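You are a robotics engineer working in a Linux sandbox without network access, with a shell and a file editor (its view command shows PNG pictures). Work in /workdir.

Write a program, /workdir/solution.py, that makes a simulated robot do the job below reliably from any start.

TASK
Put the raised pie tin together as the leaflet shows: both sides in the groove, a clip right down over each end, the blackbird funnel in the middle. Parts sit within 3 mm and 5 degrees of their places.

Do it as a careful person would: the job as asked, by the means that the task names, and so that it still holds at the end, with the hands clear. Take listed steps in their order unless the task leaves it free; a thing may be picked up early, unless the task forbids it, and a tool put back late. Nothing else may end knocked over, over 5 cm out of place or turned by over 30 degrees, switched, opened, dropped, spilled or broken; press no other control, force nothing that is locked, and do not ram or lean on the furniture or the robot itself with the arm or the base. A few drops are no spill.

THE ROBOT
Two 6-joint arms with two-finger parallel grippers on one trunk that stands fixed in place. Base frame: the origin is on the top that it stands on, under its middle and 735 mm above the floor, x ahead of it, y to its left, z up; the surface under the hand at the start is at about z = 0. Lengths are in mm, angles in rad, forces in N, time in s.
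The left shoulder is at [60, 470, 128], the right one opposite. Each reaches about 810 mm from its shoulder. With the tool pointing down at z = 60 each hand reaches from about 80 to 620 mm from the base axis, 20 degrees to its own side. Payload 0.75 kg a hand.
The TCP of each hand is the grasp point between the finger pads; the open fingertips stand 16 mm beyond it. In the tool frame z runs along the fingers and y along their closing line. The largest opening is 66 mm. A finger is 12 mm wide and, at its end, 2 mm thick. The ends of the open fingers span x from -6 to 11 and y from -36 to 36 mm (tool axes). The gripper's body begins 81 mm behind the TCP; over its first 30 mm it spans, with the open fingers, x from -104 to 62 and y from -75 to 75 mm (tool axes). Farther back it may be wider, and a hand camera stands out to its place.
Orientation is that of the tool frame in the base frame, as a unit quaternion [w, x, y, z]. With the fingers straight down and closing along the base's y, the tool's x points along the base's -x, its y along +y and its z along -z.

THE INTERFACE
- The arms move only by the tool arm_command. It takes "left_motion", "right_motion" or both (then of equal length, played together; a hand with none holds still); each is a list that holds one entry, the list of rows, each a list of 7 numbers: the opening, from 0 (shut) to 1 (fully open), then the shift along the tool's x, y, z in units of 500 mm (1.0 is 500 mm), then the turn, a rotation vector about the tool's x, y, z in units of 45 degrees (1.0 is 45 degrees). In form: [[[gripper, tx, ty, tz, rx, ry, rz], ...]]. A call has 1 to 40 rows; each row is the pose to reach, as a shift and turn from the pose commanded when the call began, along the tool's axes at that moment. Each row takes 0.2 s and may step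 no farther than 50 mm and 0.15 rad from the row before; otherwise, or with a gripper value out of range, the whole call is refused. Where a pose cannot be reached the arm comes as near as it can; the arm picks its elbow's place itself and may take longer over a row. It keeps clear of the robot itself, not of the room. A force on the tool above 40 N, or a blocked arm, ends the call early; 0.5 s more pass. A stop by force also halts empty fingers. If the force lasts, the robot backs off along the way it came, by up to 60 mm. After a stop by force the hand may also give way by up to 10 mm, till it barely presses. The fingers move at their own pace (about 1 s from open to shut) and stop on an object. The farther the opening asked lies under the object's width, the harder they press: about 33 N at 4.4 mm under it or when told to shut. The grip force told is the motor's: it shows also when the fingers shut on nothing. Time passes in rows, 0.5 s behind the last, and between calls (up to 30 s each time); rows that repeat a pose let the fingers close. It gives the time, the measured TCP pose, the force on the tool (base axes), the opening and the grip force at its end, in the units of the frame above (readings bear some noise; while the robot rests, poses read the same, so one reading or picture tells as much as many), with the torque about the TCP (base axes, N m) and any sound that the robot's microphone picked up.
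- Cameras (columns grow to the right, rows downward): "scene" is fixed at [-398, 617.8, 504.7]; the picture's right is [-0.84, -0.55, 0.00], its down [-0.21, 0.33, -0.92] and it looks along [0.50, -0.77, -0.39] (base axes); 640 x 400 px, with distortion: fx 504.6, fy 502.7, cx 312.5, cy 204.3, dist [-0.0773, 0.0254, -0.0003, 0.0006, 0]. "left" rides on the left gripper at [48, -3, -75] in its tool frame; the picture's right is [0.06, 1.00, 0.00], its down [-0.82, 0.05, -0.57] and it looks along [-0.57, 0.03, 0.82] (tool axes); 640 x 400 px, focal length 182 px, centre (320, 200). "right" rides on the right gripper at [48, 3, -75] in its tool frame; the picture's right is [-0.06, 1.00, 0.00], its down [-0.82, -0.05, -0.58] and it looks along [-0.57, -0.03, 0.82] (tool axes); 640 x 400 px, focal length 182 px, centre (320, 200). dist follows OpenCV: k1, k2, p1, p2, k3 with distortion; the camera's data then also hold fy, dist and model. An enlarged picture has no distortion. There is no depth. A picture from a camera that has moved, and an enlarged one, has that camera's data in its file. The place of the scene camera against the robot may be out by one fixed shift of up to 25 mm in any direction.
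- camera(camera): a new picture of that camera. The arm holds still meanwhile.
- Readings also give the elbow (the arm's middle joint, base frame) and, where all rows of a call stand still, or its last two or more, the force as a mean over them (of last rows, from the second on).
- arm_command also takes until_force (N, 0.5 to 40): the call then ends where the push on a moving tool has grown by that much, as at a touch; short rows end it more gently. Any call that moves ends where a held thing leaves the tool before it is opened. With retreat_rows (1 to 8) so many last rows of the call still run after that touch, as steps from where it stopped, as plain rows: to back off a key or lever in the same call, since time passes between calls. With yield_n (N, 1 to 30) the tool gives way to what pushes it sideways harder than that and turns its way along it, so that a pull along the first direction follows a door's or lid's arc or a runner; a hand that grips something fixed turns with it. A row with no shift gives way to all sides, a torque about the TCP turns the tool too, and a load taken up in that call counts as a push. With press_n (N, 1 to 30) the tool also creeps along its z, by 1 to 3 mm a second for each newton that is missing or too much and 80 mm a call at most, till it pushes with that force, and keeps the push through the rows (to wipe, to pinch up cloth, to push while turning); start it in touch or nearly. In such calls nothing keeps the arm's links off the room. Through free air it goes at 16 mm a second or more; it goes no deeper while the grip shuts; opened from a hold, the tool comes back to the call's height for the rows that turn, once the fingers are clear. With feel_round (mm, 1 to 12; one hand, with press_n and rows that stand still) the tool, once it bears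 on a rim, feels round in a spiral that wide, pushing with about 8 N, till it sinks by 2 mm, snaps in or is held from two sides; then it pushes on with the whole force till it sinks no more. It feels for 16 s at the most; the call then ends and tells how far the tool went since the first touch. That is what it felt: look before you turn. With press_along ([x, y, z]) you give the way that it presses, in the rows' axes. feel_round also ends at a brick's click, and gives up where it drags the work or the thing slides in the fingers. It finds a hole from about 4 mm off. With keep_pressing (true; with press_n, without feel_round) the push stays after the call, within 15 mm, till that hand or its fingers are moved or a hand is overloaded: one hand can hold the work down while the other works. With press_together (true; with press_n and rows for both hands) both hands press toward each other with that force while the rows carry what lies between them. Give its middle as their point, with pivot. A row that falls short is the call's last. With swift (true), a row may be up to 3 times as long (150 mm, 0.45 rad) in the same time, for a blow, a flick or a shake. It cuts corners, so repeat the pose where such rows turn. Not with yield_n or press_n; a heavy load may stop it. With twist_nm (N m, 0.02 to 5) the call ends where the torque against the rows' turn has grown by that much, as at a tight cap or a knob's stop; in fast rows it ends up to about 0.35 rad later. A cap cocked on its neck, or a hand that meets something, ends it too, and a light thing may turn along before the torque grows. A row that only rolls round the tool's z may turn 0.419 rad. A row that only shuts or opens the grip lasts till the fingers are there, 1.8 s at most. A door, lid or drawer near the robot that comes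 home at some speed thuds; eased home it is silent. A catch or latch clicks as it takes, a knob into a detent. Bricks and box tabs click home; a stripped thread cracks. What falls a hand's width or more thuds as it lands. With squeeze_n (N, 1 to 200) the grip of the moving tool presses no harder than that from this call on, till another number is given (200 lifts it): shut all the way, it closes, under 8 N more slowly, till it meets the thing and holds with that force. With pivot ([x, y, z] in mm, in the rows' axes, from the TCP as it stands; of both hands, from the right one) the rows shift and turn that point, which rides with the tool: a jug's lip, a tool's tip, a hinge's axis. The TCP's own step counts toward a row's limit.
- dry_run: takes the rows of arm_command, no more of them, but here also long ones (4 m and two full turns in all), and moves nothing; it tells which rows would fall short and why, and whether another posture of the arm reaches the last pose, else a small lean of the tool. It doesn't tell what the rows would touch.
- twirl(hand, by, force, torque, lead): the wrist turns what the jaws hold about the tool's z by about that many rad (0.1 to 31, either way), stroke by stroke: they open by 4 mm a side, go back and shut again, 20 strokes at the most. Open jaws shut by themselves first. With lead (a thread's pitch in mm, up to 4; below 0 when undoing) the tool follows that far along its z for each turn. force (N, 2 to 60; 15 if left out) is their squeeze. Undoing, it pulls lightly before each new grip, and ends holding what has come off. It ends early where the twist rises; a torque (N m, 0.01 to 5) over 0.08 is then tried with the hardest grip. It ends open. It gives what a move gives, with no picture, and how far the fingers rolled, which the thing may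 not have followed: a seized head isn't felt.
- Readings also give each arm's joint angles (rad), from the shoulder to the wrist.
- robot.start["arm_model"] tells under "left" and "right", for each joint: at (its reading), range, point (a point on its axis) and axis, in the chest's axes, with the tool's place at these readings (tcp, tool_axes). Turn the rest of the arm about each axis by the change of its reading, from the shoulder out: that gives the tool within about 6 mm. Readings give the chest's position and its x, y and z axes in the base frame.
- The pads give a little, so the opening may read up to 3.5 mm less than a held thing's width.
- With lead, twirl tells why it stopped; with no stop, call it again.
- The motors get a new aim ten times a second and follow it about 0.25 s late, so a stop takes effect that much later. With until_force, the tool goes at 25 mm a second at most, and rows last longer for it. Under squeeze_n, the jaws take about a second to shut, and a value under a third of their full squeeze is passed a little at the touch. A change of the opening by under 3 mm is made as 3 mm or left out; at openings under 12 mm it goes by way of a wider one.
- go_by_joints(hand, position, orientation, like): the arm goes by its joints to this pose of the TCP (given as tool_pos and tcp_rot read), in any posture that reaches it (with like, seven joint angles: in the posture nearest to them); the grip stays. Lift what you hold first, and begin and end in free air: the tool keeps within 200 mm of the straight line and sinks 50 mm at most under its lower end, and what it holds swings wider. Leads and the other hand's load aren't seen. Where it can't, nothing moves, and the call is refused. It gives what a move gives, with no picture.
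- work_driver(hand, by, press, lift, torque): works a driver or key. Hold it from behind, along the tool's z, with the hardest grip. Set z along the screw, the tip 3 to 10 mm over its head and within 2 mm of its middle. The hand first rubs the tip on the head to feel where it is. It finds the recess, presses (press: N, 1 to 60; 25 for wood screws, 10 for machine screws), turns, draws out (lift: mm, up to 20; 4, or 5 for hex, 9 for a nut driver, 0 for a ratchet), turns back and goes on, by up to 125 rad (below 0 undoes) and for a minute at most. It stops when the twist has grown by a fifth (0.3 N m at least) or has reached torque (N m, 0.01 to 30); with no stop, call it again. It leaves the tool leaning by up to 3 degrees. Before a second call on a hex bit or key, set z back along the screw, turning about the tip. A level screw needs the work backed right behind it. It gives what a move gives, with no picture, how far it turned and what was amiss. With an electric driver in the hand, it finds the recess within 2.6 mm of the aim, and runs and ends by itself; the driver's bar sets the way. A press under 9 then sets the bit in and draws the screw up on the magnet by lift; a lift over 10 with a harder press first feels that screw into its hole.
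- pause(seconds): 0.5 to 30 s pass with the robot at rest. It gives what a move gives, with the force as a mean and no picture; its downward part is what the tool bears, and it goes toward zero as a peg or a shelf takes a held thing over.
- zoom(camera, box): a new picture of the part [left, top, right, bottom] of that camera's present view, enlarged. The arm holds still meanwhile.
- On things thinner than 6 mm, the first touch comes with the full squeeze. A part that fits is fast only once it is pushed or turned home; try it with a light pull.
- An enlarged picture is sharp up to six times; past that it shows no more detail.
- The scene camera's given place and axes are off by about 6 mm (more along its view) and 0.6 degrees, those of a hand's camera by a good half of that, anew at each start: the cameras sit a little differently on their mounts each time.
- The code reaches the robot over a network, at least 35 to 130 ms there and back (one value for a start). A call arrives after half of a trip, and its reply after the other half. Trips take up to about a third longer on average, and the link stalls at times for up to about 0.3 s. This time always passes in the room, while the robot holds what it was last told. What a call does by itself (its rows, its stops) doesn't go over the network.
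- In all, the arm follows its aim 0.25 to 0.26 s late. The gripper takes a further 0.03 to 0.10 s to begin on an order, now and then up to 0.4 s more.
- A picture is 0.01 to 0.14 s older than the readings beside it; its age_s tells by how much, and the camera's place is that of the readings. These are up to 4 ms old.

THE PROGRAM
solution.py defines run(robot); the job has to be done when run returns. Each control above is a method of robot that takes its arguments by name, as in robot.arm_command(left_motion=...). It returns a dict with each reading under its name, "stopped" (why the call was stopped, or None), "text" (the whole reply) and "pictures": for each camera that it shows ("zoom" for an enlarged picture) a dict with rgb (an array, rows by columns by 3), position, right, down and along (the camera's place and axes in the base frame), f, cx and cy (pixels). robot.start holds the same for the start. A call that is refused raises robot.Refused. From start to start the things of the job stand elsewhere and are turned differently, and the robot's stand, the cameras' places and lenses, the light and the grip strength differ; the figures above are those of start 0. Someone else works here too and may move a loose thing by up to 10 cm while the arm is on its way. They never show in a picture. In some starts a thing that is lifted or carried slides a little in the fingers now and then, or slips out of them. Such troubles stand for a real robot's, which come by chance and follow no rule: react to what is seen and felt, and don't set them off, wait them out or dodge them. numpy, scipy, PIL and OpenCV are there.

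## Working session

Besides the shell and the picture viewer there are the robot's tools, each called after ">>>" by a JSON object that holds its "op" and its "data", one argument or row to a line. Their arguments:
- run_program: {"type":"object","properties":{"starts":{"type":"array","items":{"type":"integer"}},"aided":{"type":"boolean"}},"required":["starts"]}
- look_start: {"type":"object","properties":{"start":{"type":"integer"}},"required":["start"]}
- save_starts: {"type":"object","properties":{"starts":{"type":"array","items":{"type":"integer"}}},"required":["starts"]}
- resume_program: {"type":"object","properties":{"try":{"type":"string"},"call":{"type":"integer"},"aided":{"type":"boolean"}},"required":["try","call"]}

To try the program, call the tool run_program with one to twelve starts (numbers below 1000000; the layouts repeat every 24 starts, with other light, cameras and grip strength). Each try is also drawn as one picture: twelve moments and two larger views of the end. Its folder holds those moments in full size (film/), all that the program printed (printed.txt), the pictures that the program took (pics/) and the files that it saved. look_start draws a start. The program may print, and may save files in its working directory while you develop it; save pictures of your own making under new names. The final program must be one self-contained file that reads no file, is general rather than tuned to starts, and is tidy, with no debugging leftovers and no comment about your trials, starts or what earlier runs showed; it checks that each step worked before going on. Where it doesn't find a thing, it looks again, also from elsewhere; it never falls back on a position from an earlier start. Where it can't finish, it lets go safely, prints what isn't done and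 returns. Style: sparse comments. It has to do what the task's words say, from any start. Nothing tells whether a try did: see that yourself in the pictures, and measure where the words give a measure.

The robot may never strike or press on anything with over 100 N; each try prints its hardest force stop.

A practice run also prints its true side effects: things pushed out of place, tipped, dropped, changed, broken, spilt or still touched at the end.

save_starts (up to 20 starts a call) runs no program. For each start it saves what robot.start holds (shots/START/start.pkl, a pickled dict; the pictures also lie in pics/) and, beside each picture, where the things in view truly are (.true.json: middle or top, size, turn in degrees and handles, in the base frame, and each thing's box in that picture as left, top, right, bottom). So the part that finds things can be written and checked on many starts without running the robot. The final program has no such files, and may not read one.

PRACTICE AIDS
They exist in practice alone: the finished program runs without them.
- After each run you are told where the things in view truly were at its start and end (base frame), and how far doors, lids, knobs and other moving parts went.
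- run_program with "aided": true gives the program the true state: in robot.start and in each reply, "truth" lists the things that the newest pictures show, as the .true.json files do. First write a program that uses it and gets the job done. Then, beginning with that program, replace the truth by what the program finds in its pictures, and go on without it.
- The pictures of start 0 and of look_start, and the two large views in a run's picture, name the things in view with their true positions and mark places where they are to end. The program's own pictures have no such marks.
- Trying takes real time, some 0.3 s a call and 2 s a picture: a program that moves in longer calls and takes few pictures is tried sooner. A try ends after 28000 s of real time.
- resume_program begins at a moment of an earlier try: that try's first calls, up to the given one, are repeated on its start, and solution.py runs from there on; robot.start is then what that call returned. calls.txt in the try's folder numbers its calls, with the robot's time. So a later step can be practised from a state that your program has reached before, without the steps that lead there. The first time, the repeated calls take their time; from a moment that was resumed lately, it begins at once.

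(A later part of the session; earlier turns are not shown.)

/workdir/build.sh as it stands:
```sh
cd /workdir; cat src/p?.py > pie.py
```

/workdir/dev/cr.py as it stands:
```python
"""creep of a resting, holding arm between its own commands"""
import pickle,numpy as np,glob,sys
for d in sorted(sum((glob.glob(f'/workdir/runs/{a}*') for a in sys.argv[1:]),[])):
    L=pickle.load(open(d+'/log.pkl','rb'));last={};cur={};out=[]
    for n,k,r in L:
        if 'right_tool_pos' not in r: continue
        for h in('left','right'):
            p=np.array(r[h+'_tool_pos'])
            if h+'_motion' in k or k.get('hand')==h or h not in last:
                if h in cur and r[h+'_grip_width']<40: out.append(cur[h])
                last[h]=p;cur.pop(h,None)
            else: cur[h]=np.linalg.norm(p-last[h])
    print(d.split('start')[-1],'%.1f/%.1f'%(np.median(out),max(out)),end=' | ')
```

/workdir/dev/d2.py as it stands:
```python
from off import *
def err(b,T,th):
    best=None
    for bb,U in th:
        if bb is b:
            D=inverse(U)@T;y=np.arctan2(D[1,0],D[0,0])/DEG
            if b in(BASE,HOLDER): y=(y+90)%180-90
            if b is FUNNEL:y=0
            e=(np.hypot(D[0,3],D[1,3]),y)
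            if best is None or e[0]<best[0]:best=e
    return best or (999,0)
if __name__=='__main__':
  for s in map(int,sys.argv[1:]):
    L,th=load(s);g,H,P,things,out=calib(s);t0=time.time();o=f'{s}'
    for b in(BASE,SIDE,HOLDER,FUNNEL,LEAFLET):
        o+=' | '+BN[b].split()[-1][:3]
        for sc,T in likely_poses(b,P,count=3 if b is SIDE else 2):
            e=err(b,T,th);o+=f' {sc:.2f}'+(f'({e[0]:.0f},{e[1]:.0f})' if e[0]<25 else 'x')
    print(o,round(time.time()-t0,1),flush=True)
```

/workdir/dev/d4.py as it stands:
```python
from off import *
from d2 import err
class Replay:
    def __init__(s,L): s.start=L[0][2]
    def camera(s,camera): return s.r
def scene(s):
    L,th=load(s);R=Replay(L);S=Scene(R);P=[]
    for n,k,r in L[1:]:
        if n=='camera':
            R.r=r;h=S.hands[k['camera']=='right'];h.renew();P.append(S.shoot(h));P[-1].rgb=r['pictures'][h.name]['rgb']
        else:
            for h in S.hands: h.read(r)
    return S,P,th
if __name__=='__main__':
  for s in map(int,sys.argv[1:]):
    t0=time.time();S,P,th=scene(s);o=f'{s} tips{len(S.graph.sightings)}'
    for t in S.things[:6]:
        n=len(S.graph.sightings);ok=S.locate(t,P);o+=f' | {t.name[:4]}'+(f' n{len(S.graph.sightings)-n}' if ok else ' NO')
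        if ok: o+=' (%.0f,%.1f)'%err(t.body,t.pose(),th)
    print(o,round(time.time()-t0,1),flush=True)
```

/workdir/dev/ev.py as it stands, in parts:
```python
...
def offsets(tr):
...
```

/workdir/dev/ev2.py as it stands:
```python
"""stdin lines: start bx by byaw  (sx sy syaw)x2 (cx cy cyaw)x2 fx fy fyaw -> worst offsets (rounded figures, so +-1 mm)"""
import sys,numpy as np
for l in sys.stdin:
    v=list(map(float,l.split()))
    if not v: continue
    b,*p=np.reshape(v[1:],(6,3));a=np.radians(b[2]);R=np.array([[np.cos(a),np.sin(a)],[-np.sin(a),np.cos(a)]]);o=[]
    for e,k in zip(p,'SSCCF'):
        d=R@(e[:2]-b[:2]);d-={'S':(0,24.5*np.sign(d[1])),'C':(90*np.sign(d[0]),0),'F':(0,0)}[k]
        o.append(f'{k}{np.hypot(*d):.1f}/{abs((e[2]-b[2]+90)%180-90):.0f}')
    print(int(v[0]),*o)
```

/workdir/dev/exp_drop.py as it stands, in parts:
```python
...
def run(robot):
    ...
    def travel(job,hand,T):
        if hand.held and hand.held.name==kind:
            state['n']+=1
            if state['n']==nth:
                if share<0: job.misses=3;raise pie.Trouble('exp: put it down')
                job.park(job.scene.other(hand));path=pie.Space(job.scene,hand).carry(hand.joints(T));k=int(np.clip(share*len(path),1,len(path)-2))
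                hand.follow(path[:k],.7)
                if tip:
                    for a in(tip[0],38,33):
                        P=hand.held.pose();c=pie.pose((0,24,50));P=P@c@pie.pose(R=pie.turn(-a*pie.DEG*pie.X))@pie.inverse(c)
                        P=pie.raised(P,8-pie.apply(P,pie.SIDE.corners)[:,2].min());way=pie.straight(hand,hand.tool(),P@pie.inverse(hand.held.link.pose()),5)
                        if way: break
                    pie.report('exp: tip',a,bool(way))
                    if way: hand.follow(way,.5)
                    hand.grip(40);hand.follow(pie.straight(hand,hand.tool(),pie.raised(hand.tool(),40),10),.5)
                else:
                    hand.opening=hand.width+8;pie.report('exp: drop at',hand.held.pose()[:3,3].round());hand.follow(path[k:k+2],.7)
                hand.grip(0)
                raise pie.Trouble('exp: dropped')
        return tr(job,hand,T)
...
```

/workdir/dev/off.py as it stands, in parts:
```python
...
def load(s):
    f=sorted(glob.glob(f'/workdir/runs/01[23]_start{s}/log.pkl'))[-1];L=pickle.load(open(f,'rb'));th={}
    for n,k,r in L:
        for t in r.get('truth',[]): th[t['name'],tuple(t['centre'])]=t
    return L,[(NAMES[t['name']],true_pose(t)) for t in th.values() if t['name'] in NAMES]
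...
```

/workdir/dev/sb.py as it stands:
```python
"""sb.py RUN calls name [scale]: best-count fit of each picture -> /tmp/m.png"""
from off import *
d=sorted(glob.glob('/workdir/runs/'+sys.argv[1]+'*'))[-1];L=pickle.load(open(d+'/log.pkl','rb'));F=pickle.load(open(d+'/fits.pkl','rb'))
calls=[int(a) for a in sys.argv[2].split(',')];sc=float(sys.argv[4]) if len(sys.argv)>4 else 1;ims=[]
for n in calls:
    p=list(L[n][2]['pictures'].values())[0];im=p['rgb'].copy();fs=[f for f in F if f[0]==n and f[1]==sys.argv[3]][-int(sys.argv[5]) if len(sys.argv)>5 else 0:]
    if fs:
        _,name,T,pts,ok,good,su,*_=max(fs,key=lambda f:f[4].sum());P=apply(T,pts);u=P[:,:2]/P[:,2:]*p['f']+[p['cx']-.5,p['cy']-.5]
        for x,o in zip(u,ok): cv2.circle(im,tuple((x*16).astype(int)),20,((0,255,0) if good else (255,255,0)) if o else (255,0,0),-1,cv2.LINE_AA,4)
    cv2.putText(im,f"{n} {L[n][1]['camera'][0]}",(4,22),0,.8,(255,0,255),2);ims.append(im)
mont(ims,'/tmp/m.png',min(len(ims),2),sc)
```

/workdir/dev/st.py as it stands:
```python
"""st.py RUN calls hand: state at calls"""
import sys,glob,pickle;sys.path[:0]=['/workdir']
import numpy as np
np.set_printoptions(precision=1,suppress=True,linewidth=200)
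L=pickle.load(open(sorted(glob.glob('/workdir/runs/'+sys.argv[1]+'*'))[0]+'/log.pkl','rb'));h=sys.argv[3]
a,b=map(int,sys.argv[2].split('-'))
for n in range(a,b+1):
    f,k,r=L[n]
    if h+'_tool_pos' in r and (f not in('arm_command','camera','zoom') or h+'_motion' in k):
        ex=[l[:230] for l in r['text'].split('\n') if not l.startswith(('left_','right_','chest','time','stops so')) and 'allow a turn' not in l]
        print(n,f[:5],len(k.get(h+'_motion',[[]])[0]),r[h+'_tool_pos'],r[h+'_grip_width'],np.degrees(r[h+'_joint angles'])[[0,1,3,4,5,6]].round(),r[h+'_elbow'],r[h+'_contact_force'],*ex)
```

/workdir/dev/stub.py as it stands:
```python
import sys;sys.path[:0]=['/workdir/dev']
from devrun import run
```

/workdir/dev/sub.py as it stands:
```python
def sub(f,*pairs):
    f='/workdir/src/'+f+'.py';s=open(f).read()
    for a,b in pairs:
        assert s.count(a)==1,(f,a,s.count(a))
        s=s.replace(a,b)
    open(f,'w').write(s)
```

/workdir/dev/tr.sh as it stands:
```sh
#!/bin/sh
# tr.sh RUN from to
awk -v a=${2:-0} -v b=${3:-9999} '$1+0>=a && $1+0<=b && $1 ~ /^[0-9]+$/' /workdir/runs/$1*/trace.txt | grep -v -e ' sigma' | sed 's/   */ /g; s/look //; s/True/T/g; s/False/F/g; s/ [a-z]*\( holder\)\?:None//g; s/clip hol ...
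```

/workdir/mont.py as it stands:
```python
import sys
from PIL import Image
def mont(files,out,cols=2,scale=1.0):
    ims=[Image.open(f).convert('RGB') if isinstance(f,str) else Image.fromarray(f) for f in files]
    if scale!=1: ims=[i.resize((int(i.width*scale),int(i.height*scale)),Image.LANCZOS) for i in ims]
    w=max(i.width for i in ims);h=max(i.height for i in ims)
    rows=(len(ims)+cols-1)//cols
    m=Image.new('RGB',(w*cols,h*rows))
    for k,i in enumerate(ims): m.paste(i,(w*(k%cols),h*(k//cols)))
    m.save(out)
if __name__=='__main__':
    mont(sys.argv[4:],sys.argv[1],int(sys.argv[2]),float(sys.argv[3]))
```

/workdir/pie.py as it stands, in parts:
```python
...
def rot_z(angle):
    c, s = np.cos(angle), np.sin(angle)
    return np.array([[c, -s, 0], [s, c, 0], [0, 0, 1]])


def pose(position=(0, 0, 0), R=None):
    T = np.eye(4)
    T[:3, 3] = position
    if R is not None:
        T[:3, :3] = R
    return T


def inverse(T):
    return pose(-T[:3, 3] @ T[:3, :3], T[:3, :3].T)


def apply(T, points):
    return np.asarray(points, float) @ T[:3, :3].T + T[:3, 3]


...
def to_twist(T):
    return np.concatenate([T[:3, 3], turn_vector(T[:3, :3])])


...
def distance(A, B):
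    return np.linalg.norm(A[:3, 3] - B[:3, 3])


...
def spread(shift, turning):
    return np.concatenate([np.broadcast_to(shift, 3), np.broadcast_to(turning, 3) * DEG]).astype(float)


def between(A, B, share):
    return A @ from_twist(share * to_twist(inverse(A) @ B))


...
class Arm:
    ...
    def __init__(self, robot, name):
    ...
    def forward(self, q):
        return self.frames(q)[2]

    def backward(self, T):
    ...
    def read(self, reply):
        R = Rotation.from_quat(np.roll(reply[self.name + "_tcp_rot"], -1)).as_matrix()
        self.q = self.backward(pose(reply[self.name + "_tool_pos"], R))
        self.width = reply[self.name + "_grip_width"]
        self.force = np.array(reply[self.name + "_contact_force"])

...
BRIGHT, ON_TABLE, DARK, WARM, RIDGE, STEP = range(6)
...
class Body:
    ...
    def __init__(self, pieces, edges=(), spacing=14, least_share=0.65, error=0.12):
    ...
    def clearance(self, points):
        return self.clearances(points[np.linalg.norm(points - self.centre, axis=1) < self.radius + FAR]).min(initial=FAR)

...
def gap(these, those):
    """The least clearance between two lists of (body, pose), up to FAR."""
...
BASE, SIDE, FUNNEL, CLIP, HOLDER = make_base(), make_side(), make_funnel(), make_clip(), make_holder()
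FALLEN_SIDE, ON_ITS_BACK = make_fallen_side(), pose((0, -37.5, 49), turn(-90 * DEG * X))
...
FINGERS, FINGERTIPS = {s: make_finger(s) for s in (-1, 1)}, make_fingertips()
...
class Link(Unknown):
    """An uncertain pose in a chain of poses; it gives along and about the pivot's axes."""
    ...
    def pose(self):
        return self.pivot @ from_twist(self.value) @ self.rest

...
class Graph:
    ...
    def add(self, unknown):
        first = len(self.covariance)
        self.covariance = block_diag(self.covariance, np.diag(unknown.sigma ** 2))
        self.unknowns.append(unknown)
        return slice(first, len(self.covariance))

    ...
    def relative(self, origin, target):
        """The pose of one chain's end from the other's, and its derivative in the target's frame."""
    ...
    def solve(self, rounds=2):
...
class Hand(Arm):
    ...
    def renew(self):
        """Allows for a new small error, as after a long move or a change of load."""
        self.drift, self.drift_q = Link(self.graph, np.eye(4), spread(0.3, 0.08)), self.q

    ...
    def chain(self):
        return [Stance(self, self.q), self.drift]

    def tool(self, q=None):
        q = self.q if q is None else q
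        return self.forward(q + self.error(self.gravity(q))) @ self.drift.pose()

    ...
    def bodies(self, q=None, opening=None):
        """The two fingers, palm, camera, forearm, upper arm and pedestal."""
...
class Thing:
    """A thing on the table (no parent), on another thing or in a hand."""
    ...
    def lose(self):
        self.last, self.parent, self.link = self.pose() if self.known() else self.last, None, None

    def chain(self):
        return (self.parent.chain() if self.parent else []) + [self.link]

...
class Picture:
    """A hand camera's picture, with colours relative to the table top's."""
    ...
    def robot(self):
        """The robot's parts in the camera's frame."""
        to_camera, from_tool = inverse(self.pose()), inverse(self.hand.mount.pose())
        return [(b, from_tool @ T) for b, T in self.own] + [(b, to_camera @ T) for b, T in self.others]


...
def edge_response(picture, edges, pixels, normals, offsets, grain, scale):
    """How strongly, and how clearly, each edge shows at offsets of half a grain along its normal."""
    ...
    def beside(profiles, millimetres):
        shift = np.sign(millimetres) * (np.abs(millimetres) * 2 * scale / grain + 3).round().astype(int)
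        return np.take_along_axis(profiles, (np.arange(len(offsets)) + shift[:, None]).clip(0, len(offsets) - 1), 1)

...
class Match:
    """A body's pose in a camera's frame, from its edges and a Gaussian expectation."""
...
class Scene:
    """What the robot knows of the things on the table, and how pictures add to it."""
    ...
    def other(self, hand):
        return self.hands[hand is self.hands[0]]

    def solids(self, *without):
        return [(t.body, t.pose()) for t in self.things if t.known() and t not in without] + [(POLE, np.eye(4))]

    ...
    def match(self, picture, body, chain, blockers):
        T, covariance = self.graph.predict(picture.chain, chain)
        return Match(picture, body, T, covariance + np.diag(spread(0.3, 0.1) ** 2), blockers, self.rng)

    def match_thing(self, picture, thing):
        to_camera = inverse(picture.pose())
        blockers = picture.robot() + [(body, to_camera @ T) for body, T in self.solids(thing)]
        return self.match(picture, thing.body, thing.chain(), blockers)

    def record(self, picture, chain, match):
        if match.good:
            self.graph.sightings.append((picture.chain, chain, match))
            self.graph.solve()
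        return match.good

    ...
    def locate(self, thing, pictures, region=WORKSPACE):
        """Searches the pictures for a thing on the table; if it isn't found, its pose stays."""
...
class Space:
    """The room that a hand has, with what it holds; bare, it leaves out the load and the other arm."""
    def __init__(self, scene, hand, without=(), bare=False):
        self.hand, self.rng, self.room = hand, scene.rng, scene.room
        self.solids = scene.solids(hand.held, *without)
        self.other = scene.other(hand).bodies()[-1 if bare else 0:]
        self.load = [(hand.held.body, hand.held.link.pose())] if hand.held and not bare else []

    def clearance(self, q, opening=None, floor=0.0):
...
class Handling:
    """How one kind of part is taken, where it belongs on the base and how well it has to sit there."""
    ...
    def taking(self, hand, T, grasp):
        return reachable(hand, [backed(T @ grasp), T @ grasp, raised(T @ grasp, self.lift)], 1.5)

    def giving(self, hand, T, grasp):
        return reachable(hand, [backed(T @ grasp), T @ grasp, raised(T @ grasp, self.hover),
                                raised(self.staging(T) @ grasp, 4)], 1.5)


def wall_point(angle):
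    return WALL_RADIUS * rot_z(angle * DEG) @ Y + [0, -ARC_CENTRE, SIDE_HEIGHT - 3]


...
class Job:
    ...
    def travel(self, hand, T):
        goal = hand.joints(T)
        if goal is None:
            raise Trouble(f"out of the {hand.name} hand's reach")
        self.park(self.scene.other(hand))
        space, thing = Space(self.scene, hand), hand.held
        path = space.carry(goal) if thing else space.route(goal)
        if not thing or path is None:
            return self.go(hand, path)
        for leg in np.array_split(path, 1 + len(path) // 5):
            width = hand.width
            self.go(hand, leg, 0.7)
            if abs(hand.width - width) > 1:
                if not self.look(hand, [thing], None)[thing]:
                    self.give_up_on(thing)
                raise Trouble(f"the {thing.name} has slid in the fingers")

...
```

```bash
cd /workdir/dev; python - <<'EOF'
from sub import sub
sub('p1',('''    def __init__(self, robot, name):
        self.robot, self.name = robot, name
''','''    def __init__(self, robot, name):
        self.robot, self.name, self.other = robot, name, None
'''),('''    def send(self, aims, **options):''','''    def read_both(self, reply):
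        """An arm at rest creeps on toward its command, so the other one is read too."""
        self.read(reply)
        self.other.read(reply)

    def send(self, aims, **options):'''),
('''            self.read(reply)
            reason =''','''            self.read_both(reply)
            reason ='''),
('''        reply = self.robot.pause(seconds=0.5)
        self.read(reply)
''','''        reply = self.robot.pause(seconds=0.5)
        self.read_both(reply)
'''),
('''            self.read(self.robot.go_by_joints(hand=self.name, position=self.aim[:3, 3].tolist(),
                                              orientation=orientation.tolist(),
                                              like=list(reply[self.name + "_joint angles"])))
''','''            self.read_both(self.robot.go_by_joints(hand=self.name, position=self.aim[:3, 3].tolist(),
                                                   orientation=orientation.tolist(),
                                                   like=list(reply[self.name + "_joint angles"])))
'''))
sub('p3',('''        data = robot.start["pictures"][name]
        left, _, right = np.linalg.svd(np.stack([data["right"], data["down"], data["along"]], 1))
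        camera = pose(data["position"], left @ right)
        self.mount = Link(graph, inverse(self.forward(self.q)) @ camera, spread((2.4, 2.4, 4.5), 0.4))
''','''        self.given_mount = inverse(self.forward(self.q)) @ camera_pose(robot.start["pictures"][name])
        self.mount = Link(graph, self.given_mount, spread((2.4, 2.4, 4.5), 0.4))
'''),('''class Hand(Arm):''','''def camera_pose(data):
    left, _, right = np.linalg.svd(np.stack([data["right"], data["down"], data["along"]], 1))
    return pose(data["position"], left @ right)


class Hand(Arm):'''))
sub('p4',('def __init__(self, hand, other, data):','def __init__(self, hand, data):'),
('''        self.chain = hand.chain() + [hand.mount]
''','''        hand.q = hand.backward(camera_pose(data) @ inverse(hand.given_mount))
        self.stances = {hand: hand.chain(), hand.other: hand.other.chain()}
        self.chain = self.stances[hand] + [hand.mount]
'''),('self.others = other.bodies()','self.others = hand.other.bodies()'),
('''    def project(self, points):''','''    def chain_to(self, thing):
        return self.stances[thing.parent] + [thing.link] if thing.parent in self.stances else thing.chain()

    def project(self, points):'''),
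('''    """How strongly, and how clearly, each edge shows at offsets of half a grain along its normal."""''',
'''    """How strongly, and how clearly, each edge shows at offsets of half a grain along its normal,
    and which bright rims are lost in a background as bright."""'''),
('''    return np.where(kind == RIDGE, crest, response), clarity
''','''    inside, outside = (beside(smooth, millimetres)[:, len(offsets) // 2] for millimetres in (-1.5, 1.5))
    outshone = (edges["kind"] == RIDGE) & (outside > 1.6) & (outside > 1.25 * inside)
    return np.where(kind == RIDGE, crest, response), clarity, outshone
'''),
('''            response, score = edge_response(picture, edges, picture.project(points), normals, offsets, grain, scale)
''','''            pixels = picture.project(points)
            response, score, outshone = edge_response(picture, edges, pixels, normals, offsets, grain, scale)
'''),
('agreeing.sum(), agreeing.mean()','agreeing.sum(), agreeing.sum() / max(1, (agreeing | ~outshone).sum())'))
sub('p6',('''        self.things = [Thing(''','''        self.hands[0].other, self.hands[1].other = self.hands[::-1]
        self.things = [Thing('''),('''    def other(self, hand):
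        return self.hands[hand is self.hands[0]]

''',''),('Picture(hand, self.other(hand), reply','Picture(hand, reply'),('Picture(hand, self.other(hand), self.robot','Picture(hand, self.robot'),
('return self.match(picture, thing.body, thing.chain(), blockers)','return self.match(picture, thing.body, picture.chain_to(thing), blockers)'),
('''            self.record(picture, thing.chain(), shifted)''','''            self.record(picture, picture.chain_to(thing), shifted)'''),
('self.record(old, thing.chain(),','self.record(old, old.chain_to(thing),'),
('if match.surprise < 4.5 and self.record(picture, thing.chain(), match):','if match.surprise < 4.5 and self.record(picture, picture.chain_to(thing), match):'))
EOF
cd ..; sed -i 's/self\.scene\.other(hand)/hand.other/g; s/scene\.other(hand)/hand.other/g' src/p7.py src/p8.py; sed -i 's/job\.scene\.other(hand)/hand.other/' dev/exp_drop.py; sh build.sh; grep -n "other(hand)" pie.py; grep -n "hand.other" pie.py | cut -c1-150; cat dev/d23.py | head -30
```

```text
711:        self.stances = {hand: hand.chain(), hand.other: hand.other.chain()}
714:        self.others = hand.other.bodies() + hand.bodies()[4:]
1220:        self.other = hand.other.bodies()[-1 if bare else 0:]
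1400:    robot = hand.bodies(q)[:2] + hand.other.bodies()
1483:        self.park(hand.other)
1497:        path, other = straight(hand, hand.tool(), T, give), hand.other
1607:        scene, helper, used, pictures = self.scene, hand.other, [], []
"""accepted loosened fits"""
from off import *
for d in sorted(glob.glob('/workdir/runs/'+sys.argv[1]+'*')):
    F=pickle.load(open(d+'/fits.pkl','rb'));L=pickle.load(open(d+'/log.pkl','rb'));first=None;out=[];tried=0
    for f in F:
        sig=np.sqrt(np.diag(f[7][2]))
        if first is not None and f[0]==first[0] and f[1]==first[1] and np.allclose(f[7][1],first[7][1],atol=.01) and sig[3:].max()>.05:
            c,n,c0,n0=f[4].sum(),len(f[4]),first[4].sum(),len(first[4]);tried+=1
            if f[5] and (c>=55 or c>=28 and c/n>.72) and (c>1.3*c0+4 or first[6]>4.5):
                t=to_twist(inverse(first[7][1])@f[2])
                w=next((L[k][2] for k in range(f[0],0,-1) if L[k][2].get('left_grip_width') is not None))
                out.append(f"  {f[0]} {f[1][:2]} {c0}/{n0}s{first[6]:.0f} -> {c}/{n} {t[:3].round(0)} {(t[3:]/DEG).round(0)}".replace('. ',' ').replace('.]',']').replace('  ',' '))
        else: first=f
    print(d[-7:],tried,*out,sep='\n' if out else ' ')
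```

```bash
cd /workdir/dev; cat > rm.py <<'EOF'
"""rm.py RUN...: re-matches the logged side fits with the present code; lists those whose verdict changes, with their true error"""
from off import *
import pie
from multiprocessing import Pool
def pic(data,tint):
    p=Picture.__new__(Picture);p.f=data['f'];p.size=np.array(data['rgb'].shape[1::-1]);p.centre=np.array([data['cx'],data['cy']])-.5;p.colours=data['rgb'].astype(np.float32)/tint.astype(np.float32);return p
def one(d):
    L=pickle.load(open(d+'/log.pkl','rb'));F=pickle.load(open(d+'/fits.pkl','rb'));rng=np.random.default_rng(0);o=[];sh=[];seen={}
    for n,name,T1,pts,ok,good,su,(b,T,C,bl,tint) in F:
        if b!='SIDE' or L[n][0] not in('camera','zoom') or L[n][2].get('pictures') is None: continue
        data=list(L[n][2]['pictures'].values())[0]
        m=Match(pic(data,tint),SIDE,T,C+np.diag(spread(.3,.1)**2),[(eval(k),B) for k,B in bl],rng)
        if not m.in_view: continue
        first=not any(distance(T,U)<45 for U in seen.get(n,[]));seen.setdefault(n,[]).append(T)
        if first: sh.append((m.agreeing.mean(),m.share))
        if m.share>m.agreeing.mean()+.05 and m.good and not good: o.append(f"{n}{'*' if first else ''}:{m.count}/{len(m.edges)}={m.share:.2f}")
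    sh=np.array(sh)
    return d.split('start')[-1]+' p10 %.2f->%.2f '%tuple(np.percentile(sh,10,axis=0))+' '.join(o[:14])
if __name__=='__main__':
    with Pool(2) as p: print(*p.map(one,sorted(sum((glob.glob(f'/workdir/runs/{a}*') for a in sys.argv[1:]),[]))),sep='\n')
EOF
time python rm.py 028_start303 028_start308 028_start219 024_start9; python - <<'EOF'
from off import *
from d4 import Replay
L=pickle.load(open('/workdir/runs/028_start303/log.pkl','rb'));S=Scene(Replay(L));E=[]
for n,k,r in L[1:]:
    if n in('camera','zoom'):
        h=S.hands[k['camera']=='right'];A=h.forward(h.q);B=camera_pose(list(r['pictures'].values())[0])@inverse(h.given_mount);E.append(to_twist(inverse(A)@B)/spread(1,1))
    else: S.hands[0].read_both(r)
print(np.mean(E,0),np.std(E,0),np.abs(E).max(0))
EOF
```

```text
[ 0.2   0.04 -0.09 -0.06 -0.01  0.02] [0.33 0.23 0.22 0.06 0.1  0.05] [0.99 0.53 0.75 0.21 0.23 0.12]multiprocessing.pool.RemoteTraceback: 
"""
Traceback (most recent call last):
  File "/workdir/dev/rm.py", line 12, in one
    m=Match(pic(data,tint),SIDE,T,C+np.diag(spread(.3,.1)**2),[(eval(k),B) for k,B in bl],rng)
  File "/workdir/pie.py", line 837, in __init__
    response, score, outshone = edge_response(picture, edges, pixels, normals, offsets, grain, scale)
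                                ~~~~~~~~~~~~~^^^^^^^^^^^^^^^^^^^^^^^^^^^^^^^^^^^^^^^^^^^^^^^^^^^^^^^^
  File "/workdir/pie.py", line 788, in edge_response
    inside, outside = (beside(smooth, millimetres)[:, len(offsets) // 2] for millimetres in (-1.5, 1.5))
    ^^^^^^^^^^^^^^^
  File "/workdir/pie.py", line 788, in <genexpr>
    inside, outside = (beside(smooth, millimetres)[:, len(offsets) // 2] for millimetres in (-1.5, 1.5))
                       ~~~~~~^^^^^^^^^^^^^^^^^^^^^
  File "/workdir/pie.py", line 781, in beside
    return np.take_along_axis(profiles, (np.arange(len(offsets)) + shift[:, None]).clip(0, len(offsets) - 1), 1)
           ~~~~~~~~~~~~~~~~~~^^^^^^^^^^^^^^^^^^^^^^^^^^^^^^^^^^^^^^^^^^^^^^^^^^^^^^^^^^^^^^^^^^^^^^^^^^^^^^^^^^^
IndexError: `indices` must be an integer array
"""

The above exception was the direct cause of the following exception:

Traceback (most recent call last):
  File "/workdir/dev/rm.py", line 20, in <module>
    with Pool(2) as p: print(*p.map(one,sorted(sum((glob.glob(f'/workdir/runs/{a}*') for a in sys.argv[1:]),[]))),sep='\n')
                              ~~~~~^^^^^^^^^^^^^^^^^^^^^^^^^^^^^^^^^^^^^^^^^^^^^^^^^^^^^^^^^^^^^^^^^^^^^^^^^^^^^^
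IndexError: `indices` must be an integer array

real	0m1.394s
user	0m1.103s
sys	0m0.460s
```

```bash
cd /workdir/dev; python - <<'EOF'
from sub import sub
sub('p4',('shift = np.sign(millimetres) * (np.abs(millimetres) * 2 * scale / grain + 3).round().astype(int)','shift = (np.sign(millimetres) * (np.abs(millimetres) * 2 * scale / grain + 3)).round().astype(int)'))
EOF
sh ../build.sh; python rm.py 028_start303 028_start308 028_start219 024_start9 2>&1 | tail -20; python - <<'EOF'
from off import *
from d4 import Replay
for run in('028_start303','028_start219','024_start90'):
    L=pickle.load(open(f'/workdir/runs/{run}/log.pkl','rb'));S=Scene(Replay(L));E=[];pend=None
    for n,k,r in L[1:]:
        if n in('camera','zoom'):
            h=S.hands[k['camera']=='right'];A=h.forward(h.q);B=camera_pose(list(r['pictures'].values())[0])@inverse(h.given_mount);pend=h,A,B
        else:
            S.hands[0].read_both(r)
            if pend and pend[0].other.name+'_motion' in k: h,A,B=pend;E.append([to_twist(inverse(A)@X)/spread(1,1) for X in(B,h.forward(h.q))])
            pend=None
    E=np.array(E);print(len(E),'B-A',E[:,0].mean(0),E[:,0].std(0),'C-A',E[:,1].std(0),'corr',np.array([np.corrcoef(E[:,0,i],E[:,1,i])[0,1] for i in range(6)]))
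EOF
```

```text
90 p10 0.09->0.09 100*:60/109=0.62 102*:67/124=0.67 102:67/125=0.66 186:13/18=0.81 186:12/22=0.63 228:17/22=0.94 289:51/95=0.70 313:21/55=0.66 313:25/67=0.57 315:25/47=0.64 341:29/48=0.91
91 p10 0.54->0.61 120:13/28=0.76 124:54/100=0.59 124:53/101=0.58 126:46/93=0.56
92 p10 0.44->0.55 140:13/25=0.72 140:13/26=0.59 223*:14/30=0.61 225:31/66=0.55 225:31/64=0.67 225:31/65=0.66 254:23/45=0.59 254:17/35=0.59 256:24/45=0.59
93 p10 0.26->0.28 145:18/29=0.78 160:59/115=0.58 168*:17/31=0.63 179*:16/31=0.59 179:12/18=0.75 260:48/102=0.60 262:46/103=0.58 264:59/125=0.61
94 p10 0.45->0.57 139:44/90=0.59 139:44/83=0.67 139:48/83=0.72 218:36/76=0.60 320:12/24=0.67
219 p10 0.54->0.63 138*:12/22=0.80 138:14/23=0.78 138:12/23=0.60 186:12/17=0.80 193:15/23=0.71 193:12/18=0.75 195:66/106=0.73 255:24/45=0.71 362:41/51=0.87 385:13/45=0.43 385:23/52=0.64 429:15/40=0.60 429:18/45=0.60 435:16/43=0.55
303 p10 0.47->0.50 90:12/21=0.80 90:12/19=0.71 137:69/132=0.62 137:71/132=0.63 137:71/132=0.63 137:71/132=0.63 139:54/120=0.61 139:56/120=0.64 141:69/134=0.63 141:73/134=0.67 141:73/133=0.68 143:58/121=0.65 143:62/123=0.68 143:60/121=0.67
308 p10 0.55->0.63 87:12/18=0.92 89:36/61=0.65 89:72/92=0.84 94:12/22=1.00 94:12/31=0.57 96:39/87=0.60 136:32/46=0.80 143:16/23=0.89 343:24/50=0.73 344:14/26=0.93
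50 B-A [ 0.13  0.01 -0.04 -0.07  0.    0.02] [0.31 0.23 0.21 0.06 0.1  0.04] C-A [0.58 0.47 0.76 0.11 0.12 0.08] corr [ 0.23  0.43  0.4   0.2  -0.19  0.43]
46 B-A [ 0.04 -0.27  0.03 -0.06  0.09  0.04] [0.56 0.29 0.21 0.05 0.05 0.05] C-A [0.41 0.42 0.6  0.08 0.1  0.08] corr [0.19 0.33 0.36 0.43 0.53 0.52]
37 B-A [-0.15 -0.03 -0.15  0.04 -0.02  0.04] [0.32 0.25 0.21 0.06 0.07 0.04] C-A [0.52 0.39 0.77 0.09 0.11 0.07] corr [0.18 0.01 0.32 0.32 0.22 0.37]
```

```bash
cd /workdir/dev; cat > chi.py <<'EOF'
"""chi.py RUN...: rebuilds the graph from the logged pictures of still things, with the hand's pose from readings or from the picture's data"""
from off import *
import pie
from d4 import Replay
from multiprocessing import Pool
def one(a):
    d,mode=a;L=pickle.load(open(d+'/log.pkl','rb'));R=Replay(L);S=Scene(R);cp=pie.camera_pose;P=[];raw={}
    for i,(n,k,r) in enumerate(L[1:120]):
        if n in('camera','zoom'):
            h=S.hands[k['camera']=='right'];data=list(r['pictures'].values())[0]
            A=h.forward(h.q)@h.given_mount;B=cp(data);X=between(A,B,mode);pie.camera_pose=lambda _:X
            if np.linalg.norm(h.q-h.drift_q)>.6: h.renew()
            p=Picture(h,data);pie.camera_pose=cp
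            if n=='camera' and h.width>65: S.record(p,p.chain[:-1],S.match(p,FINGERTIPS,p.chain[:-1],[]))
            P.append(p)
            if len(P)==8:
                for t in S.things[:4]: S.locate(t,P)
            elif len(P)>8:
                for t in S.things[:2]:
                    m=S.match_thing(p,t)
                    if m.good and m.surprise<6: S.record(p,t.chain(),m)
        else: S.hands[0].read_both(r)
    g=S.graph;g.solve();c=0
    for cam,t,m in g.sightings:
        miss=m.weights@to_twist(inverse(m.T)@g.relative(cam,t)[0])+m.miss;c+=min(miss@miss,30)
    return f"{mode}: n{len(g.sightings)} {c:.0f}+{sum((u.value/u.sigma)@(u.value/u.sigma) for u in g.unknowns[4:] if u.sigma[0]==.3):.0f}"
ds=sorted(sum((glob.glob(f'/workdir/runs/{a}*') for a in sys.argv[1:]),[]))
with Pool(2) as p:
    for d in ds: print(d[-3:],*p.map(one,[(d,m) for m in(0,.5,1)]),sep=' | ')
EOF
python chi.py 028_start303 028_start308 028_start219 024_start9 2>&1 | tail -12
```

```text
t90 | 0: n57 170+27 | 0.5: n57 162+24 | 1: n57 160+24
t91 | 0: n53 122+20 | 0.5: n52 112+14 | 1: n53 119+16
t92 | 0: n48 132+8 | 0.5: n47 135+8 | 1: n48 144+9
t93 | 0: n59 141+25 | 0.5: n59 135+22 | 1: n59 138+21
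t94 | 0: n56 126+27 | 0.5: n56 130+28 | 1: n56 139+31
219 | 0: n72 169+21 | 0.5: n72 169+19 | 1: n72 172+19
303 | 0: n52 113+21 | 0.5: n52 109+22 | 1: n52 113+25
308 | 0: n48 121+14 | 0.5: n46 111+13 | 1: n46 113+13
```

```bash
cd /workdir/dev; python - <<'EOF'
from sub import sub
sub('p4',('hand.q = hand.backward(camera_pose(data) @ inverse(hand.given_mount))','hand.q = (hand.q + hand.backward(camera_pose(data) @ inverse(hand.given_mount))) / 2'))
EOF
sh ../build.sh; sh tr.sh 028_start219 245 266 | grep -v "^[0-9]* \(left\|right\)"; sh tr.sh 028_start219 385 403| grep -v "^[0-9]* \(left\|right\)"; sh tr.sh 028_start219 430 446| grep -v "^[0-9]* \(left\|right\)"; python st.py 028_start219 393-402 right | cut -c1-150; cat dn.py
```

```text
246 down [ 0.1 -0.4 13.8] [ 0.6 2.1 -1.1]
247 down [ 0.4 1.2 11.6] [-0.6 0.4 2.5]
248 down [ 0.3 -0. 7.5] [-0.1 1.6 1.4]
249 down [ 0.2 -0.3 4.2] [0.1 2.1 1.5]
250 down [0.4 0.9 0. ] [0.9 0.5 2.8]
257 midway [-2.7 0.1 24.3]
258 down [-0.4 -0.7 19.1] [1.6 1.3 2. ]
259 down [-0.4 -0.4 15.6] [0.1 1. 2.2]
260 down [-0.2 -0.1 10.7] [0.6 1.2 2.2]
261 down [-0.4 0.4 6.1] [0. 0.9 2.1]
262 down [-0.4 0.4 2.7] [1.1 1.7 1.1]
263 down [-0.5 0.7 2. ] [-0.9 -0.7 8.9]
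265 pressed 2.0 [-1.4 -0.1 1.2 0.2 0.3 0.2]
388 raised [ 0.3 5.5 -1.3]
393 midway [ 0.6 -1.5 7. 0.6 -0.1 -0.1] [ 1.4 -1.2 -0.9 -0.5 -0.2 -2.2] [-0.4 -0.1 -0.1 -0. -0.1 -0.5]
393 down [-1.7 -0.6 7.8] [ 0.3 5.5 -1.3]
394 down [-0.7 0.2 5.1] [-0.6 0.2 2.4]
395 down [-0.4 0.6 2.4] [0.2 2.1 7.5]
396 down [-0.3 0.8 2.4] [-0.1 1.6 9.9]
397 down [-0.2 0.9 2.2] [-0.9 -0.2 13.1]
398 down [-0.1 1. 2.2] [-1.4 0.3 14.6]
399 down [-0.1 1.2 2.1] [-0.3 0.3 15.2]
400 down [-0.1 1.5 1.8] [-0.5 1. 18. ]
402 pressed 1.8 [-2.9 0.4 0.9 0.6 1.9 -0. ]
432 raised [ 0.2 4.6 -2.4]
437 midway [ 0.3 -0.1 6.2 0.1 0.1 0. ] [ 0.6 0.4 -0. -0.1 0. -1.9] [-0.4 -0.3 -0. 0. -0. 0.6]
437 down [-0.1 -0.3 7. ] [ 0.2 4.6 -2.4]
438 down [0.5 0.7 3.4] [-1.2 2. 2. ]
439 down [0.7 0.1 2.7] [-0.1 4.4 10.4]
440 down [0.7 0.2 2.6] [ 0.4 0.2 11.5]
441 down [0.7 0.4 2.6] [ 0.9 -0.1 15.2]
442 down [0.9 0.6 2.3] [ 0.6 -0.4 18.4]
443 down [0.8 1.1 2.2] [ 1.2 -1. 19.5]
444 down [0.8 1.3 2.1] [-0.1 -1.1 21.9]
446 pressed 2.1 [-0.9 0.1 1.3 0.2 1.3 -0.2]
394 arm_c 3 [144.1, -61.1, 95.3] 14.8 [ 77.  15.  96.   2.  68. -14.] [89.0, -337.9, 401.8] [-0.6, 0.2, 2.4]
395 arm_c 3 [144.4, -60.7, 92.6] 14.8 [ 77.  15.  96.   2.  68. -14.] [90.1, -337.0, 402.0] [0.2, 2.1, 7.5]
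396 arm_c 3 [144.5, -60.5, 92.6] 14.8 [ 77.  15.  96.   2.  68. -14.] [90.1, -337.0, 402.0] [-0.1, 1.6, 9.9]
397 arm_c 3 [144.6, -60.4, 92.5] 14.8 [ 77.  15.  96.   2.  67. -15.] [90.0, -337.9, 401.9] [-0.9, -0.2, 13.1]
398 arm_c 3 [144.7, -60.3, 92.5] 14.8 [ 77.  15.  97.   2.  67. -15.] [88.8, -338.8, 403.0] [-1.4, 0.3, 14.6]
399 arm_c 3 [144.7, -60.2, 92.4] 14.8 [ 77.  15.  97.   2.  67. -15.] [88.8, -338.8, 403.0] [-0.3, 0.3, 15.2]
400 arm_c 3 [144.8, -59.9, 92.1] 14.8 [ 77.  14.  97.   2.  66. -15.] [88.9, -340.1, 403.8] [-0.5, 1.0, 18.0]
401 pause 0 [144.9, -59.7, 92.0] 14.8 [ 77.  14.  97.   2.  66. -15.] [88.9, -340.1, 403.8] [-0.6, 0.7, 18.0]
402 go_by 0 [144.9, -59.4, 92.1] 14.8 [ 77.  14.  97.   2.  66. -15.] [88.9, -340.1, 403.8] [1.2, 2.6, 0.7]
"""dn.py RUN: lateral miss in the press steps"""
import sys,glob,re,numpy as np
for pre in sys.argv[1:]:
    free,ends={},{}
    for d in sorted(glob.glob(f'/workdir/runs/{pre}*')):
        name=None;rows=[]
        for l in open(d+'/trace.txt'):
            w=l.split()
            if len(w)>2 and w[1] in('funnel','side','clip') and w[2] in('left','right'): name=w[1]
            if len(w)>1 and w[1]=='down':
                v=[float(x) for x in re.findall(r'-?\d+\.\d*',l)][:6];rows.append(v)
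            elif rows:
                r=np.array(rows);lat=np.hypot(r[:,0],r[:,1]);free.setdefault(name,[]).append((lat[0],lat[1:4].max(initial=0),lat[-1],len(r),r[-1,5]));rows=[]
    for k,v in free.items():
        v=np.array(v);print(pre,k,len(v),'mean first/max3/last/steps/force',v.mean(0).round(2),'max',v.max(0).round(1))
```

```bash
cd /workdir/dev; cat > cs.py <<'EOF'
"""cs.py RUN...: clip offsets (x,y) at the stages of seating; true final ones"""
import sys,glob,re,pickle,numpy as np
from ev import offsets
np.set_printoptions(precision=2,suppress=True,linewidth=170)
rows=[];tr=[];re_=0;stall=[];n=0
for d in sorted(sum((glob.glob(f'/workdir/runs/{a}*') for a in sys.argv[1:]),[])):
    cur=None;downs=[];n+=1
    for l in open(d+'/trace.txt'):
        w=l.split();v=[float(x) for x in re.findall(r'-?\d+\.\d*',l)]
        if len(w)<2: continue
        if w[1]=='raised': re_+=1
        if w[1]=='midway': cur=[v[:2]];downs=[]
        elif w[1]=='down': downs.append(v[:6])
        elif w[1]=='pressed' and cur:
            D=np.array(downs);k=np.argmax(D[:,2]<D[-1,2]+.9);stall.append((D[k,2],D[-1,2],len(D)-1-k,np.hypot(*D[k,:2]),np.hypot(*D[-1,:2]),D[k,5],D[-1,5],D[max(k-1,0),5]));cur+=[v[1:3],v[3:4],v[5:6]]
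        elif w[1]=='result' and w[2]=='clip' and cur and len(cur)==4: rows.append(sum(cur,[])+v[:3]+v[4:5]);cur=None
    o={}
    for f,k,r in pickle.load(open(d+'/log.pkl','rb')):
        if r.get('truth'): o.update(offsets(r['truth']))
    tr+=[(v[0][0]*(1 if k=='C+' else -1),v[0][1],v[0][2],np.linalg.norm(v[0])) for k,v in o.items() if k[0]=='C']
R=np.array(rows);T=np.array(tr);S=np.array(stall)
print(n,'runs',re_,'reseats\nmid xy | pressed xy z ry | result xyz ry\nmean',R.mean(0),'\nrms ',np.sqrt((R**2).mean(0)),'\nmax ',np.abs(R).max(0))
print('corr result x with mid x, pressed x',np.corrcoef(R[:,6],R[:,0])[0,1].round(2),np.corrcoef(R[:,6],R[:,2])[0,1].round(2))
print('true out,y,z,norm mean',T.mean(0),'std',T.std(0),'worst',np.sort(T[:,3])[-5:])
print('left at stall/end, steps after, lateral at stall/end, force at stall/end/before\n',S.mean(0),'\n',np.percentile(S,95,axis=0))
EOF
python cs.py 022 023 024 028
```

```text
47 runs 11 reseats
mid xy | pressed xy z ry | result xyz ry
mean [ 0.11  0.05  0.02  0.08  0.89 -0.06 -0.11  0.03  0.64 -0.02] 
rms  [1.05 0.78 1.32 0.88 0.98 0.93 1.13 0.56 0.72 0.85] 
max  [2.7 2.1 3.1 2.6 2.4 3.6 3.2 2.  1.3 6.2]
corr result x with mid x, pressed x 0.11 0.83
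true out,y,z,norm mean [-0.2   0.03  0.    1.18] std [0.96 0.88 0.   0.58] worst [2.13 2.15 2.19 2.21 2.95]
left at stall/end, steps after, lateral at stall/end, force at stall/end/before
 [1.86 1.61 2.03 0.68 0.91 5.41 9.8  2.55] 
 [ 2.7   2.    8.    1.6   1.72  9.92 17.88  3.38]
```

```bash
cd /workdir/dev; python - <<'EOF'
from sub import sub
sub('p8',('''        """Brings the tool down to T in steps, with at most that push; returns the way that is left."""
        idle = min(hand.force[2], 6)
''','''        """Brings the tool down to T in steps, till its load stands firm; returns the way that is left."""
        idle, left = min(hand.force[2], 6), np.inf
        middle = apply(hand.held.link.pose(), hand.held.body.centre)
'''),('''            miss = T[:3, 3] - hand.tool()[:3, 3]
            left = -miss[2]
''','''            miss = apply(T, middle) - apply(hand.tool(), middle)
            before, left = left, -miss[2]
            home = left < 2 or left < 3.2 and before - left < 0.3
'''),('hand.force[2] - idle > (push if left > 2 else 5):','hand.force[2] - idle > (5 if home else push):'),
('        left = hand.tool()[2, 3] - T[2, 3]\n','        left = (apply(hand.tool(), middle) - apply(T, middle))[2]\n'))
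sub('p8',('            home = left < 2 or','            there = left < 2 or'),('(5 if home else push)','(5 if there else push)'))
EOF
sh ../build.sh; cat > fs.py <<'EOF'
"""which grasps can take a side that lies on its back and stand it up"""
from off import *
import pie,collections
from d4 import scene
S,P,th=scene(43)
for t in S.things[:6]: S.locate(t,P)
side=S.things[2];S.things[3].lose();S.funnel.lose();side.body=FALLEN_SIDE;side.level=False;rng=np.random.default_rng(0)
angles,leans=(20,28,36,44,50),(30,38,46,54,62,70)
H=Handling([(wall_point(a*s)-3*Z,a*s+f,0) for a in angles for s in(-1,1) for f in(0,180)],leans,lift=45,openings=(18,14),widths=(.5,7),bite=(3,0,4))
keys=[(a,abs(l),f if l*s>0 else -f-1) for a in angles for s in(-1,1) for f in(0,180) for l in np.unique([leans,np.negative(leans)])]
stands=[pose([x,y,0],rot_z(a)) for x in(180,260,340) for y in(-330,-200,200,330) for a in np.arange(8)*np.pi/4]
canstand={}
for h in S.hands:
    sp=Space(S,h,S.things,bare=True)
    for k,(g,c) in enumerate(H.grasps):
        canstand[h,k]=sum(1 for T in stands if (p:=H.giving(h,T,g)) and sp.clearance(p[1],14)>3)
stat=collections.Counter();why=collections.Counter();ok=[];n=0
while n<80:
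    T=pose([rng.uniform(130,330),rng.choice([-1,1])*rng.uniform(150,340),0],rot_z(rng.uniform(0,6.28)))@ON_ITS_BACK
    if gap([(SIDE,T)],S.solids(side)+[h.bodies()[-1] for h in S.hands])<15: continue
    n+=1;got=set()
    for h in S.hands:
        sp=Space(S,h,[side],bare=True)
        for k,(g,c) in enumerate(H.grasps):
            if not canstand[h,k]: continue
            t=H.taking(h,T,g)
            if not t: why['reach']+=1;continue
            cl=min(sp.clearance(q,o)-m for q,o,m in zip(t,(66,18,18),(5,0,0)))
            if cl>3: got.add(keys[k][:2])
            else: why['clear']+=1
    stat.update(got);ok.append(bool(got))
print(np.mean(ok),why)
for a in angles: print(a,[(stat[a,l],max(v for (h,k),v in canstand.items() if keys[k][:2]==(a,l))) for l in leans])
EOF
time python fs.py
```

```text
0.7125 Counter({'reach': 30904, 'clear': 3851})
20 [(0, 44), (0, 41), (0, 38), (0, 36), (0, 27), (0, 26)]
28 [(0, 44), (0, 42), (0, 41), (0, 37), (0, 30), (0, 27)]
36 [(0, 42), (0, 43), (0, 42), (0, 35), (0, 33), (0, 29)]
44 [(0, 46), (0, 43), (0, 39), (26, 35), (30, 32), (30, 27)]
50 [(0, 44), (12, 41), (26, 38), (43, 34), (45, 32), (46, 28)]
real	1m11.432s
user	1m10.367s
sys	0m0.341s
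```

```bash
cd /workdir/dev; python - <<'EOF'
from off import *
for a in(44,50,53,56):
    o=[]
    for l in(40,48,56,64,72,78):
        H=Handling([(wall_point(a)-3*Z,-0+a,0)],(l,),lift=45,openings=(18,14),widths=(.5,7),bite=(3,0,4));r=[]
        for g,c in H.grasps:
            if abs(apply(g,-80*Z)[0])<abs(g[0,3]): continue
            r.append(min(gap([(FINGERS[s],g@pose(s*9*Y-b*Z)) for s in(-1,1)],[(SIDE,np.eye(4))]) for b in(0,5,10,20)))
        H=Handling([(wall_point(a)-3*Z,180+a,0)],(l,),lift=45,openings=(18,14),widths=(.5,7),bite=(3,0,4))
        for g,c in H.grasps:
            if abs(apply(g,-80*Z)[0])<abs(g[0,3]): continue
            r.append(min(gap([(FINGERS[s],g@pose(s*9*Y-b*Z)) for s in(-1,1)],[(SIDE,np.eye(4))]) for b in(0,5,10,20)))
        o.append(np.round(r,1).tolist())
    print(a,o)
EOF
sh tr.sh 028_start212 85 150 | grep -v " down \|settle" | cut -c1-130 | head -40
```

```text
44 [[4.1, 4.3], [3.2, 2.9], [0.8, 1.5], [-3.3, -3.3], [-3.3, -3.3], [-5.4, -5.4]]
50 [[3.5, 3.2], [0.5, 0.8], [-3.2, -2.9], [-6.8, -6.7], [-6.8, -6.8], [-6.8, -6.8]]
53 [[-0.4, -0.6], [-2.1, -2.0], [-5.2, -5.1], [-8.0, -8.0], [-8.0, -8.0], [-8.0, -8.0]]
56 [[-2.6, -2.6], [-4.9, -4.9], [-6.5, -6.5], [-8.3, -8.2], [-8.8, -8.8], [-8.8, -8.8]]
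 85 TROUBLE exp: dropped
104 searched [-720. 600.] 8 [('side', T)] si19/19s1 si16/17s2 si51/60s1 si19/19s1 si16/17s2 si16/17s2
104 side right [-70. 15. 69.] 50 None
107 reviewed si65/66s1 fu76/99s0 fu78/97s0
108 right 478 side:T si59/66s1
112 right 435 side:T si58/66s1
114 right 392 side:T si56/64s1
116 right 348 side:T si53/63s1
118 right 304 side:T si49/52s2
120 right 256 side:T si41/49s1
122 gripped 2.6 [-0.7 0.2 0.6 -0. -0. -0. ]
124 right 244 side:T si25/43s2 si22/23s1
124 lifted 2.6 [-1.1 0.1 -0.2 0.6 0.7 -1.8]
```

```bash
cd /workdir/dev; python - <<'EOF'
from off import *
for dz,bite in((0,(3,0,4)),(0,(3,0,7)),(1.5,(3,0,7))):
  for a in(46,49,52):
    o=[]
    for l in(44,50,56,62,68):
        r=[]
        for f in(0,180):
            for g,c in Handling([(wall_point(a)-dz*Z,f+a,0)],(l,),lift=45,openings=(18,14),widths=(.5,7),bite=bite).grasps:
                if abs(apply(g,-80*Z)[0])>abs(g[0,3]): r.append(min(gap([(FINGERS[s],g@pose(s*8*Y-b*Z)) for s in(-1,1)],[(SIDE,np.eye(4))]) for b in(0,5,10,20)))
        o.append(round(float(min(r)),1))
    print(dz,bite,a,o)
EOF
sed -i 's/^angles,leans=.*/angles,leans=(46,49,52),(44,50,56,62,68)/; s/wall_point(a\*s)-3\*Z/wall_point(a*s)/; s/ok.append(bool(got))/ok.append([bool(got\&{(a,l) for a in A for l in B}) for A,B in(((46,49),(44,50,56)),((46,49),(44,50,56,62)),((46,49,52),(44,50,56)),(angles,leans))])/; s/np.mean(ok)/np.mean(ok,0)/' fs.py; python fs.py
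```

```text
0 (3, 0, 4) 46 [3.6, 2.7, 2.3, -1.2, -4.8]
0 (3, 0, 4) 49 [3.6, 2.2, 0.1, -2.7, -5.7]
0 (3, 0, 4) 52 [1.0, -0.5, -1.7, -4.2, -6.6]
0 (3, 0, 7) 46 [3.8, 3.6, 1.7, -0.6, -4.2]
0 (3, 0, 7) 49 [3.2, 2.5, 1.0, -2.0, -5.1]
0 (3, 0, 7) 52 [1.8, 0.7, -1.1, -3.5, -6.0]
1.5 (3, 0, 7) 46 [3.6, 3.2, 1.2, -2.0, -5.6]
1.5 (3, 0, 7) 49 [2.9, 2.4, -0.4, -3.5, -6.5]
1.5 (3, 0, 7) 52 [1.0, -0.4, -2.5, -4.9, -7.5]
[0.57 0.62 0.62 0.74] Counter({'reach': 16392, 'clear': 1712})
46 [(0, 40), (24, 37), (34, 33), (32, 33), (38, 29)]
49 [(19, 40), (34, 37), (45, 33), (44, 33), (47, 29)]
52 [(24, 40), (40, 38), (47, 35), (49, 33), (53, 30)]
```

```bash
cd /workdir/dev; python - <<'EOF'
from sub import sub
sub('p7',('''[(wall_point(a) - 3 * Z, a + flip, 0) for a in (-47, -44, 44, 47) for flip in (0, 180)],
                          (50, 56, 62), lift=45, openings=(18, 14)''','''[(wall_point(a), a + flip, 0) for a in (-50, -46, 46, 50) for flip in (0, 180)],
                          (44, 50, 56), lift=45, openings=(16, 14)'''))
EOF
sh ../build.sh; python - <<'EOF'
import glob,pickle,numpy as np,re
for f in sorted(glob.glob('/workdir/runs/0[12]*/trace.txt')):
    T=open(f).read().splitlines()
    for i,l in enumerate(T):
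        if 'TROUBLE the side slipped out' in l and not any('exp: drop' in x for x in T[:i]):
            n=int(l.split()[0]);L=pickle.load(open(f.replace('trace.txt','log.pkl'),'rb'))
            g=[x for x in T[:i] if re.match(r' *\d+ side (left|right)',x)][-1].split();h=g[2];n0=int([x for x in T[:i] if 'gripped' in x][-1].split()[0])
            P=[(np.array(r[h+'_tool_pos']),r['time_s']) for _,k,r in L[n0:n+1] if h+'_motion' in k]
            e=[e for _,_,r in L[n:n+25] for e in r.get('truth',[]) if 'side' in e['name']];e=min(e,key=lambda e:np.linalg.norm(e['centre'][:2]-P[-2][0][:2])) if e else None
            print(f[14:26],' '.join(g[3:-1]),'t%.0f'%(P[-2][1]-P[0][1]),'-%.0f'%(P[-1][1]-P[0][1]),'rise',[round(p[0][2]-P[0][0][2]) for p in P[-2:]],'way',[round(np.linalg.norm((p[0]-P[0][0])[:2])) for p in P[-2:]],e and (round(np.linalg.norm(e['centre'][:2]-P[0][0][:2])),e['tilt']))
EOF
```

```text
022_start50/ [ 0. 48. 72.] -8 t6 -7 rise [29, 30] way [71, 72] (89, 0)
023_start71/ [23. 45. 72.] 24 t2 -6 rise [21, 24] way [0, 35] (13, 0)
023_start79/ [ 0. 48. 72.] -8 t7 -10 rise [34, 40] way [2, 69] (72, 7)
023_start81/ [23. 45. 72.] -8 t2 -6 rise [22, 26] way [2, 36] (13, 0)
024_start90/ [ 0. 48. 72.] -24 t7 -9 rise [31, 40] way [42, 87] (69, 0)
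026_start211 [ 0. 48. 72.] -8 t8 -12 rise [34, 34] way [21, 63] (4, 90)
```

```bash
cd /workdir; sh build.sh; cp dev/stub.py solution.py; cat > dev/sum.sh <<'EOF'
#!/bin/sh
# sum.sh RUN: troubles, re-seats and true offsets
cd /workdir/dev; python ev.py $1; for d in ../runs/$1*; do n=$(grep -c "raised" $d/trace.txt); p=$(grep -c "gripped" $d/trace.txt); t=$(grep -h "TROUBLE\|Error" $d/trace.txt | sed 's/TROUBLE //' | tr '\n' ';'); [ "$p" != 5 -o -n "$t" ] && echo "${d##*start}: picks $p reseats $n $t"; done; true
EOF
chmod +x dev/sum.sh
```

```text
(no output)
```

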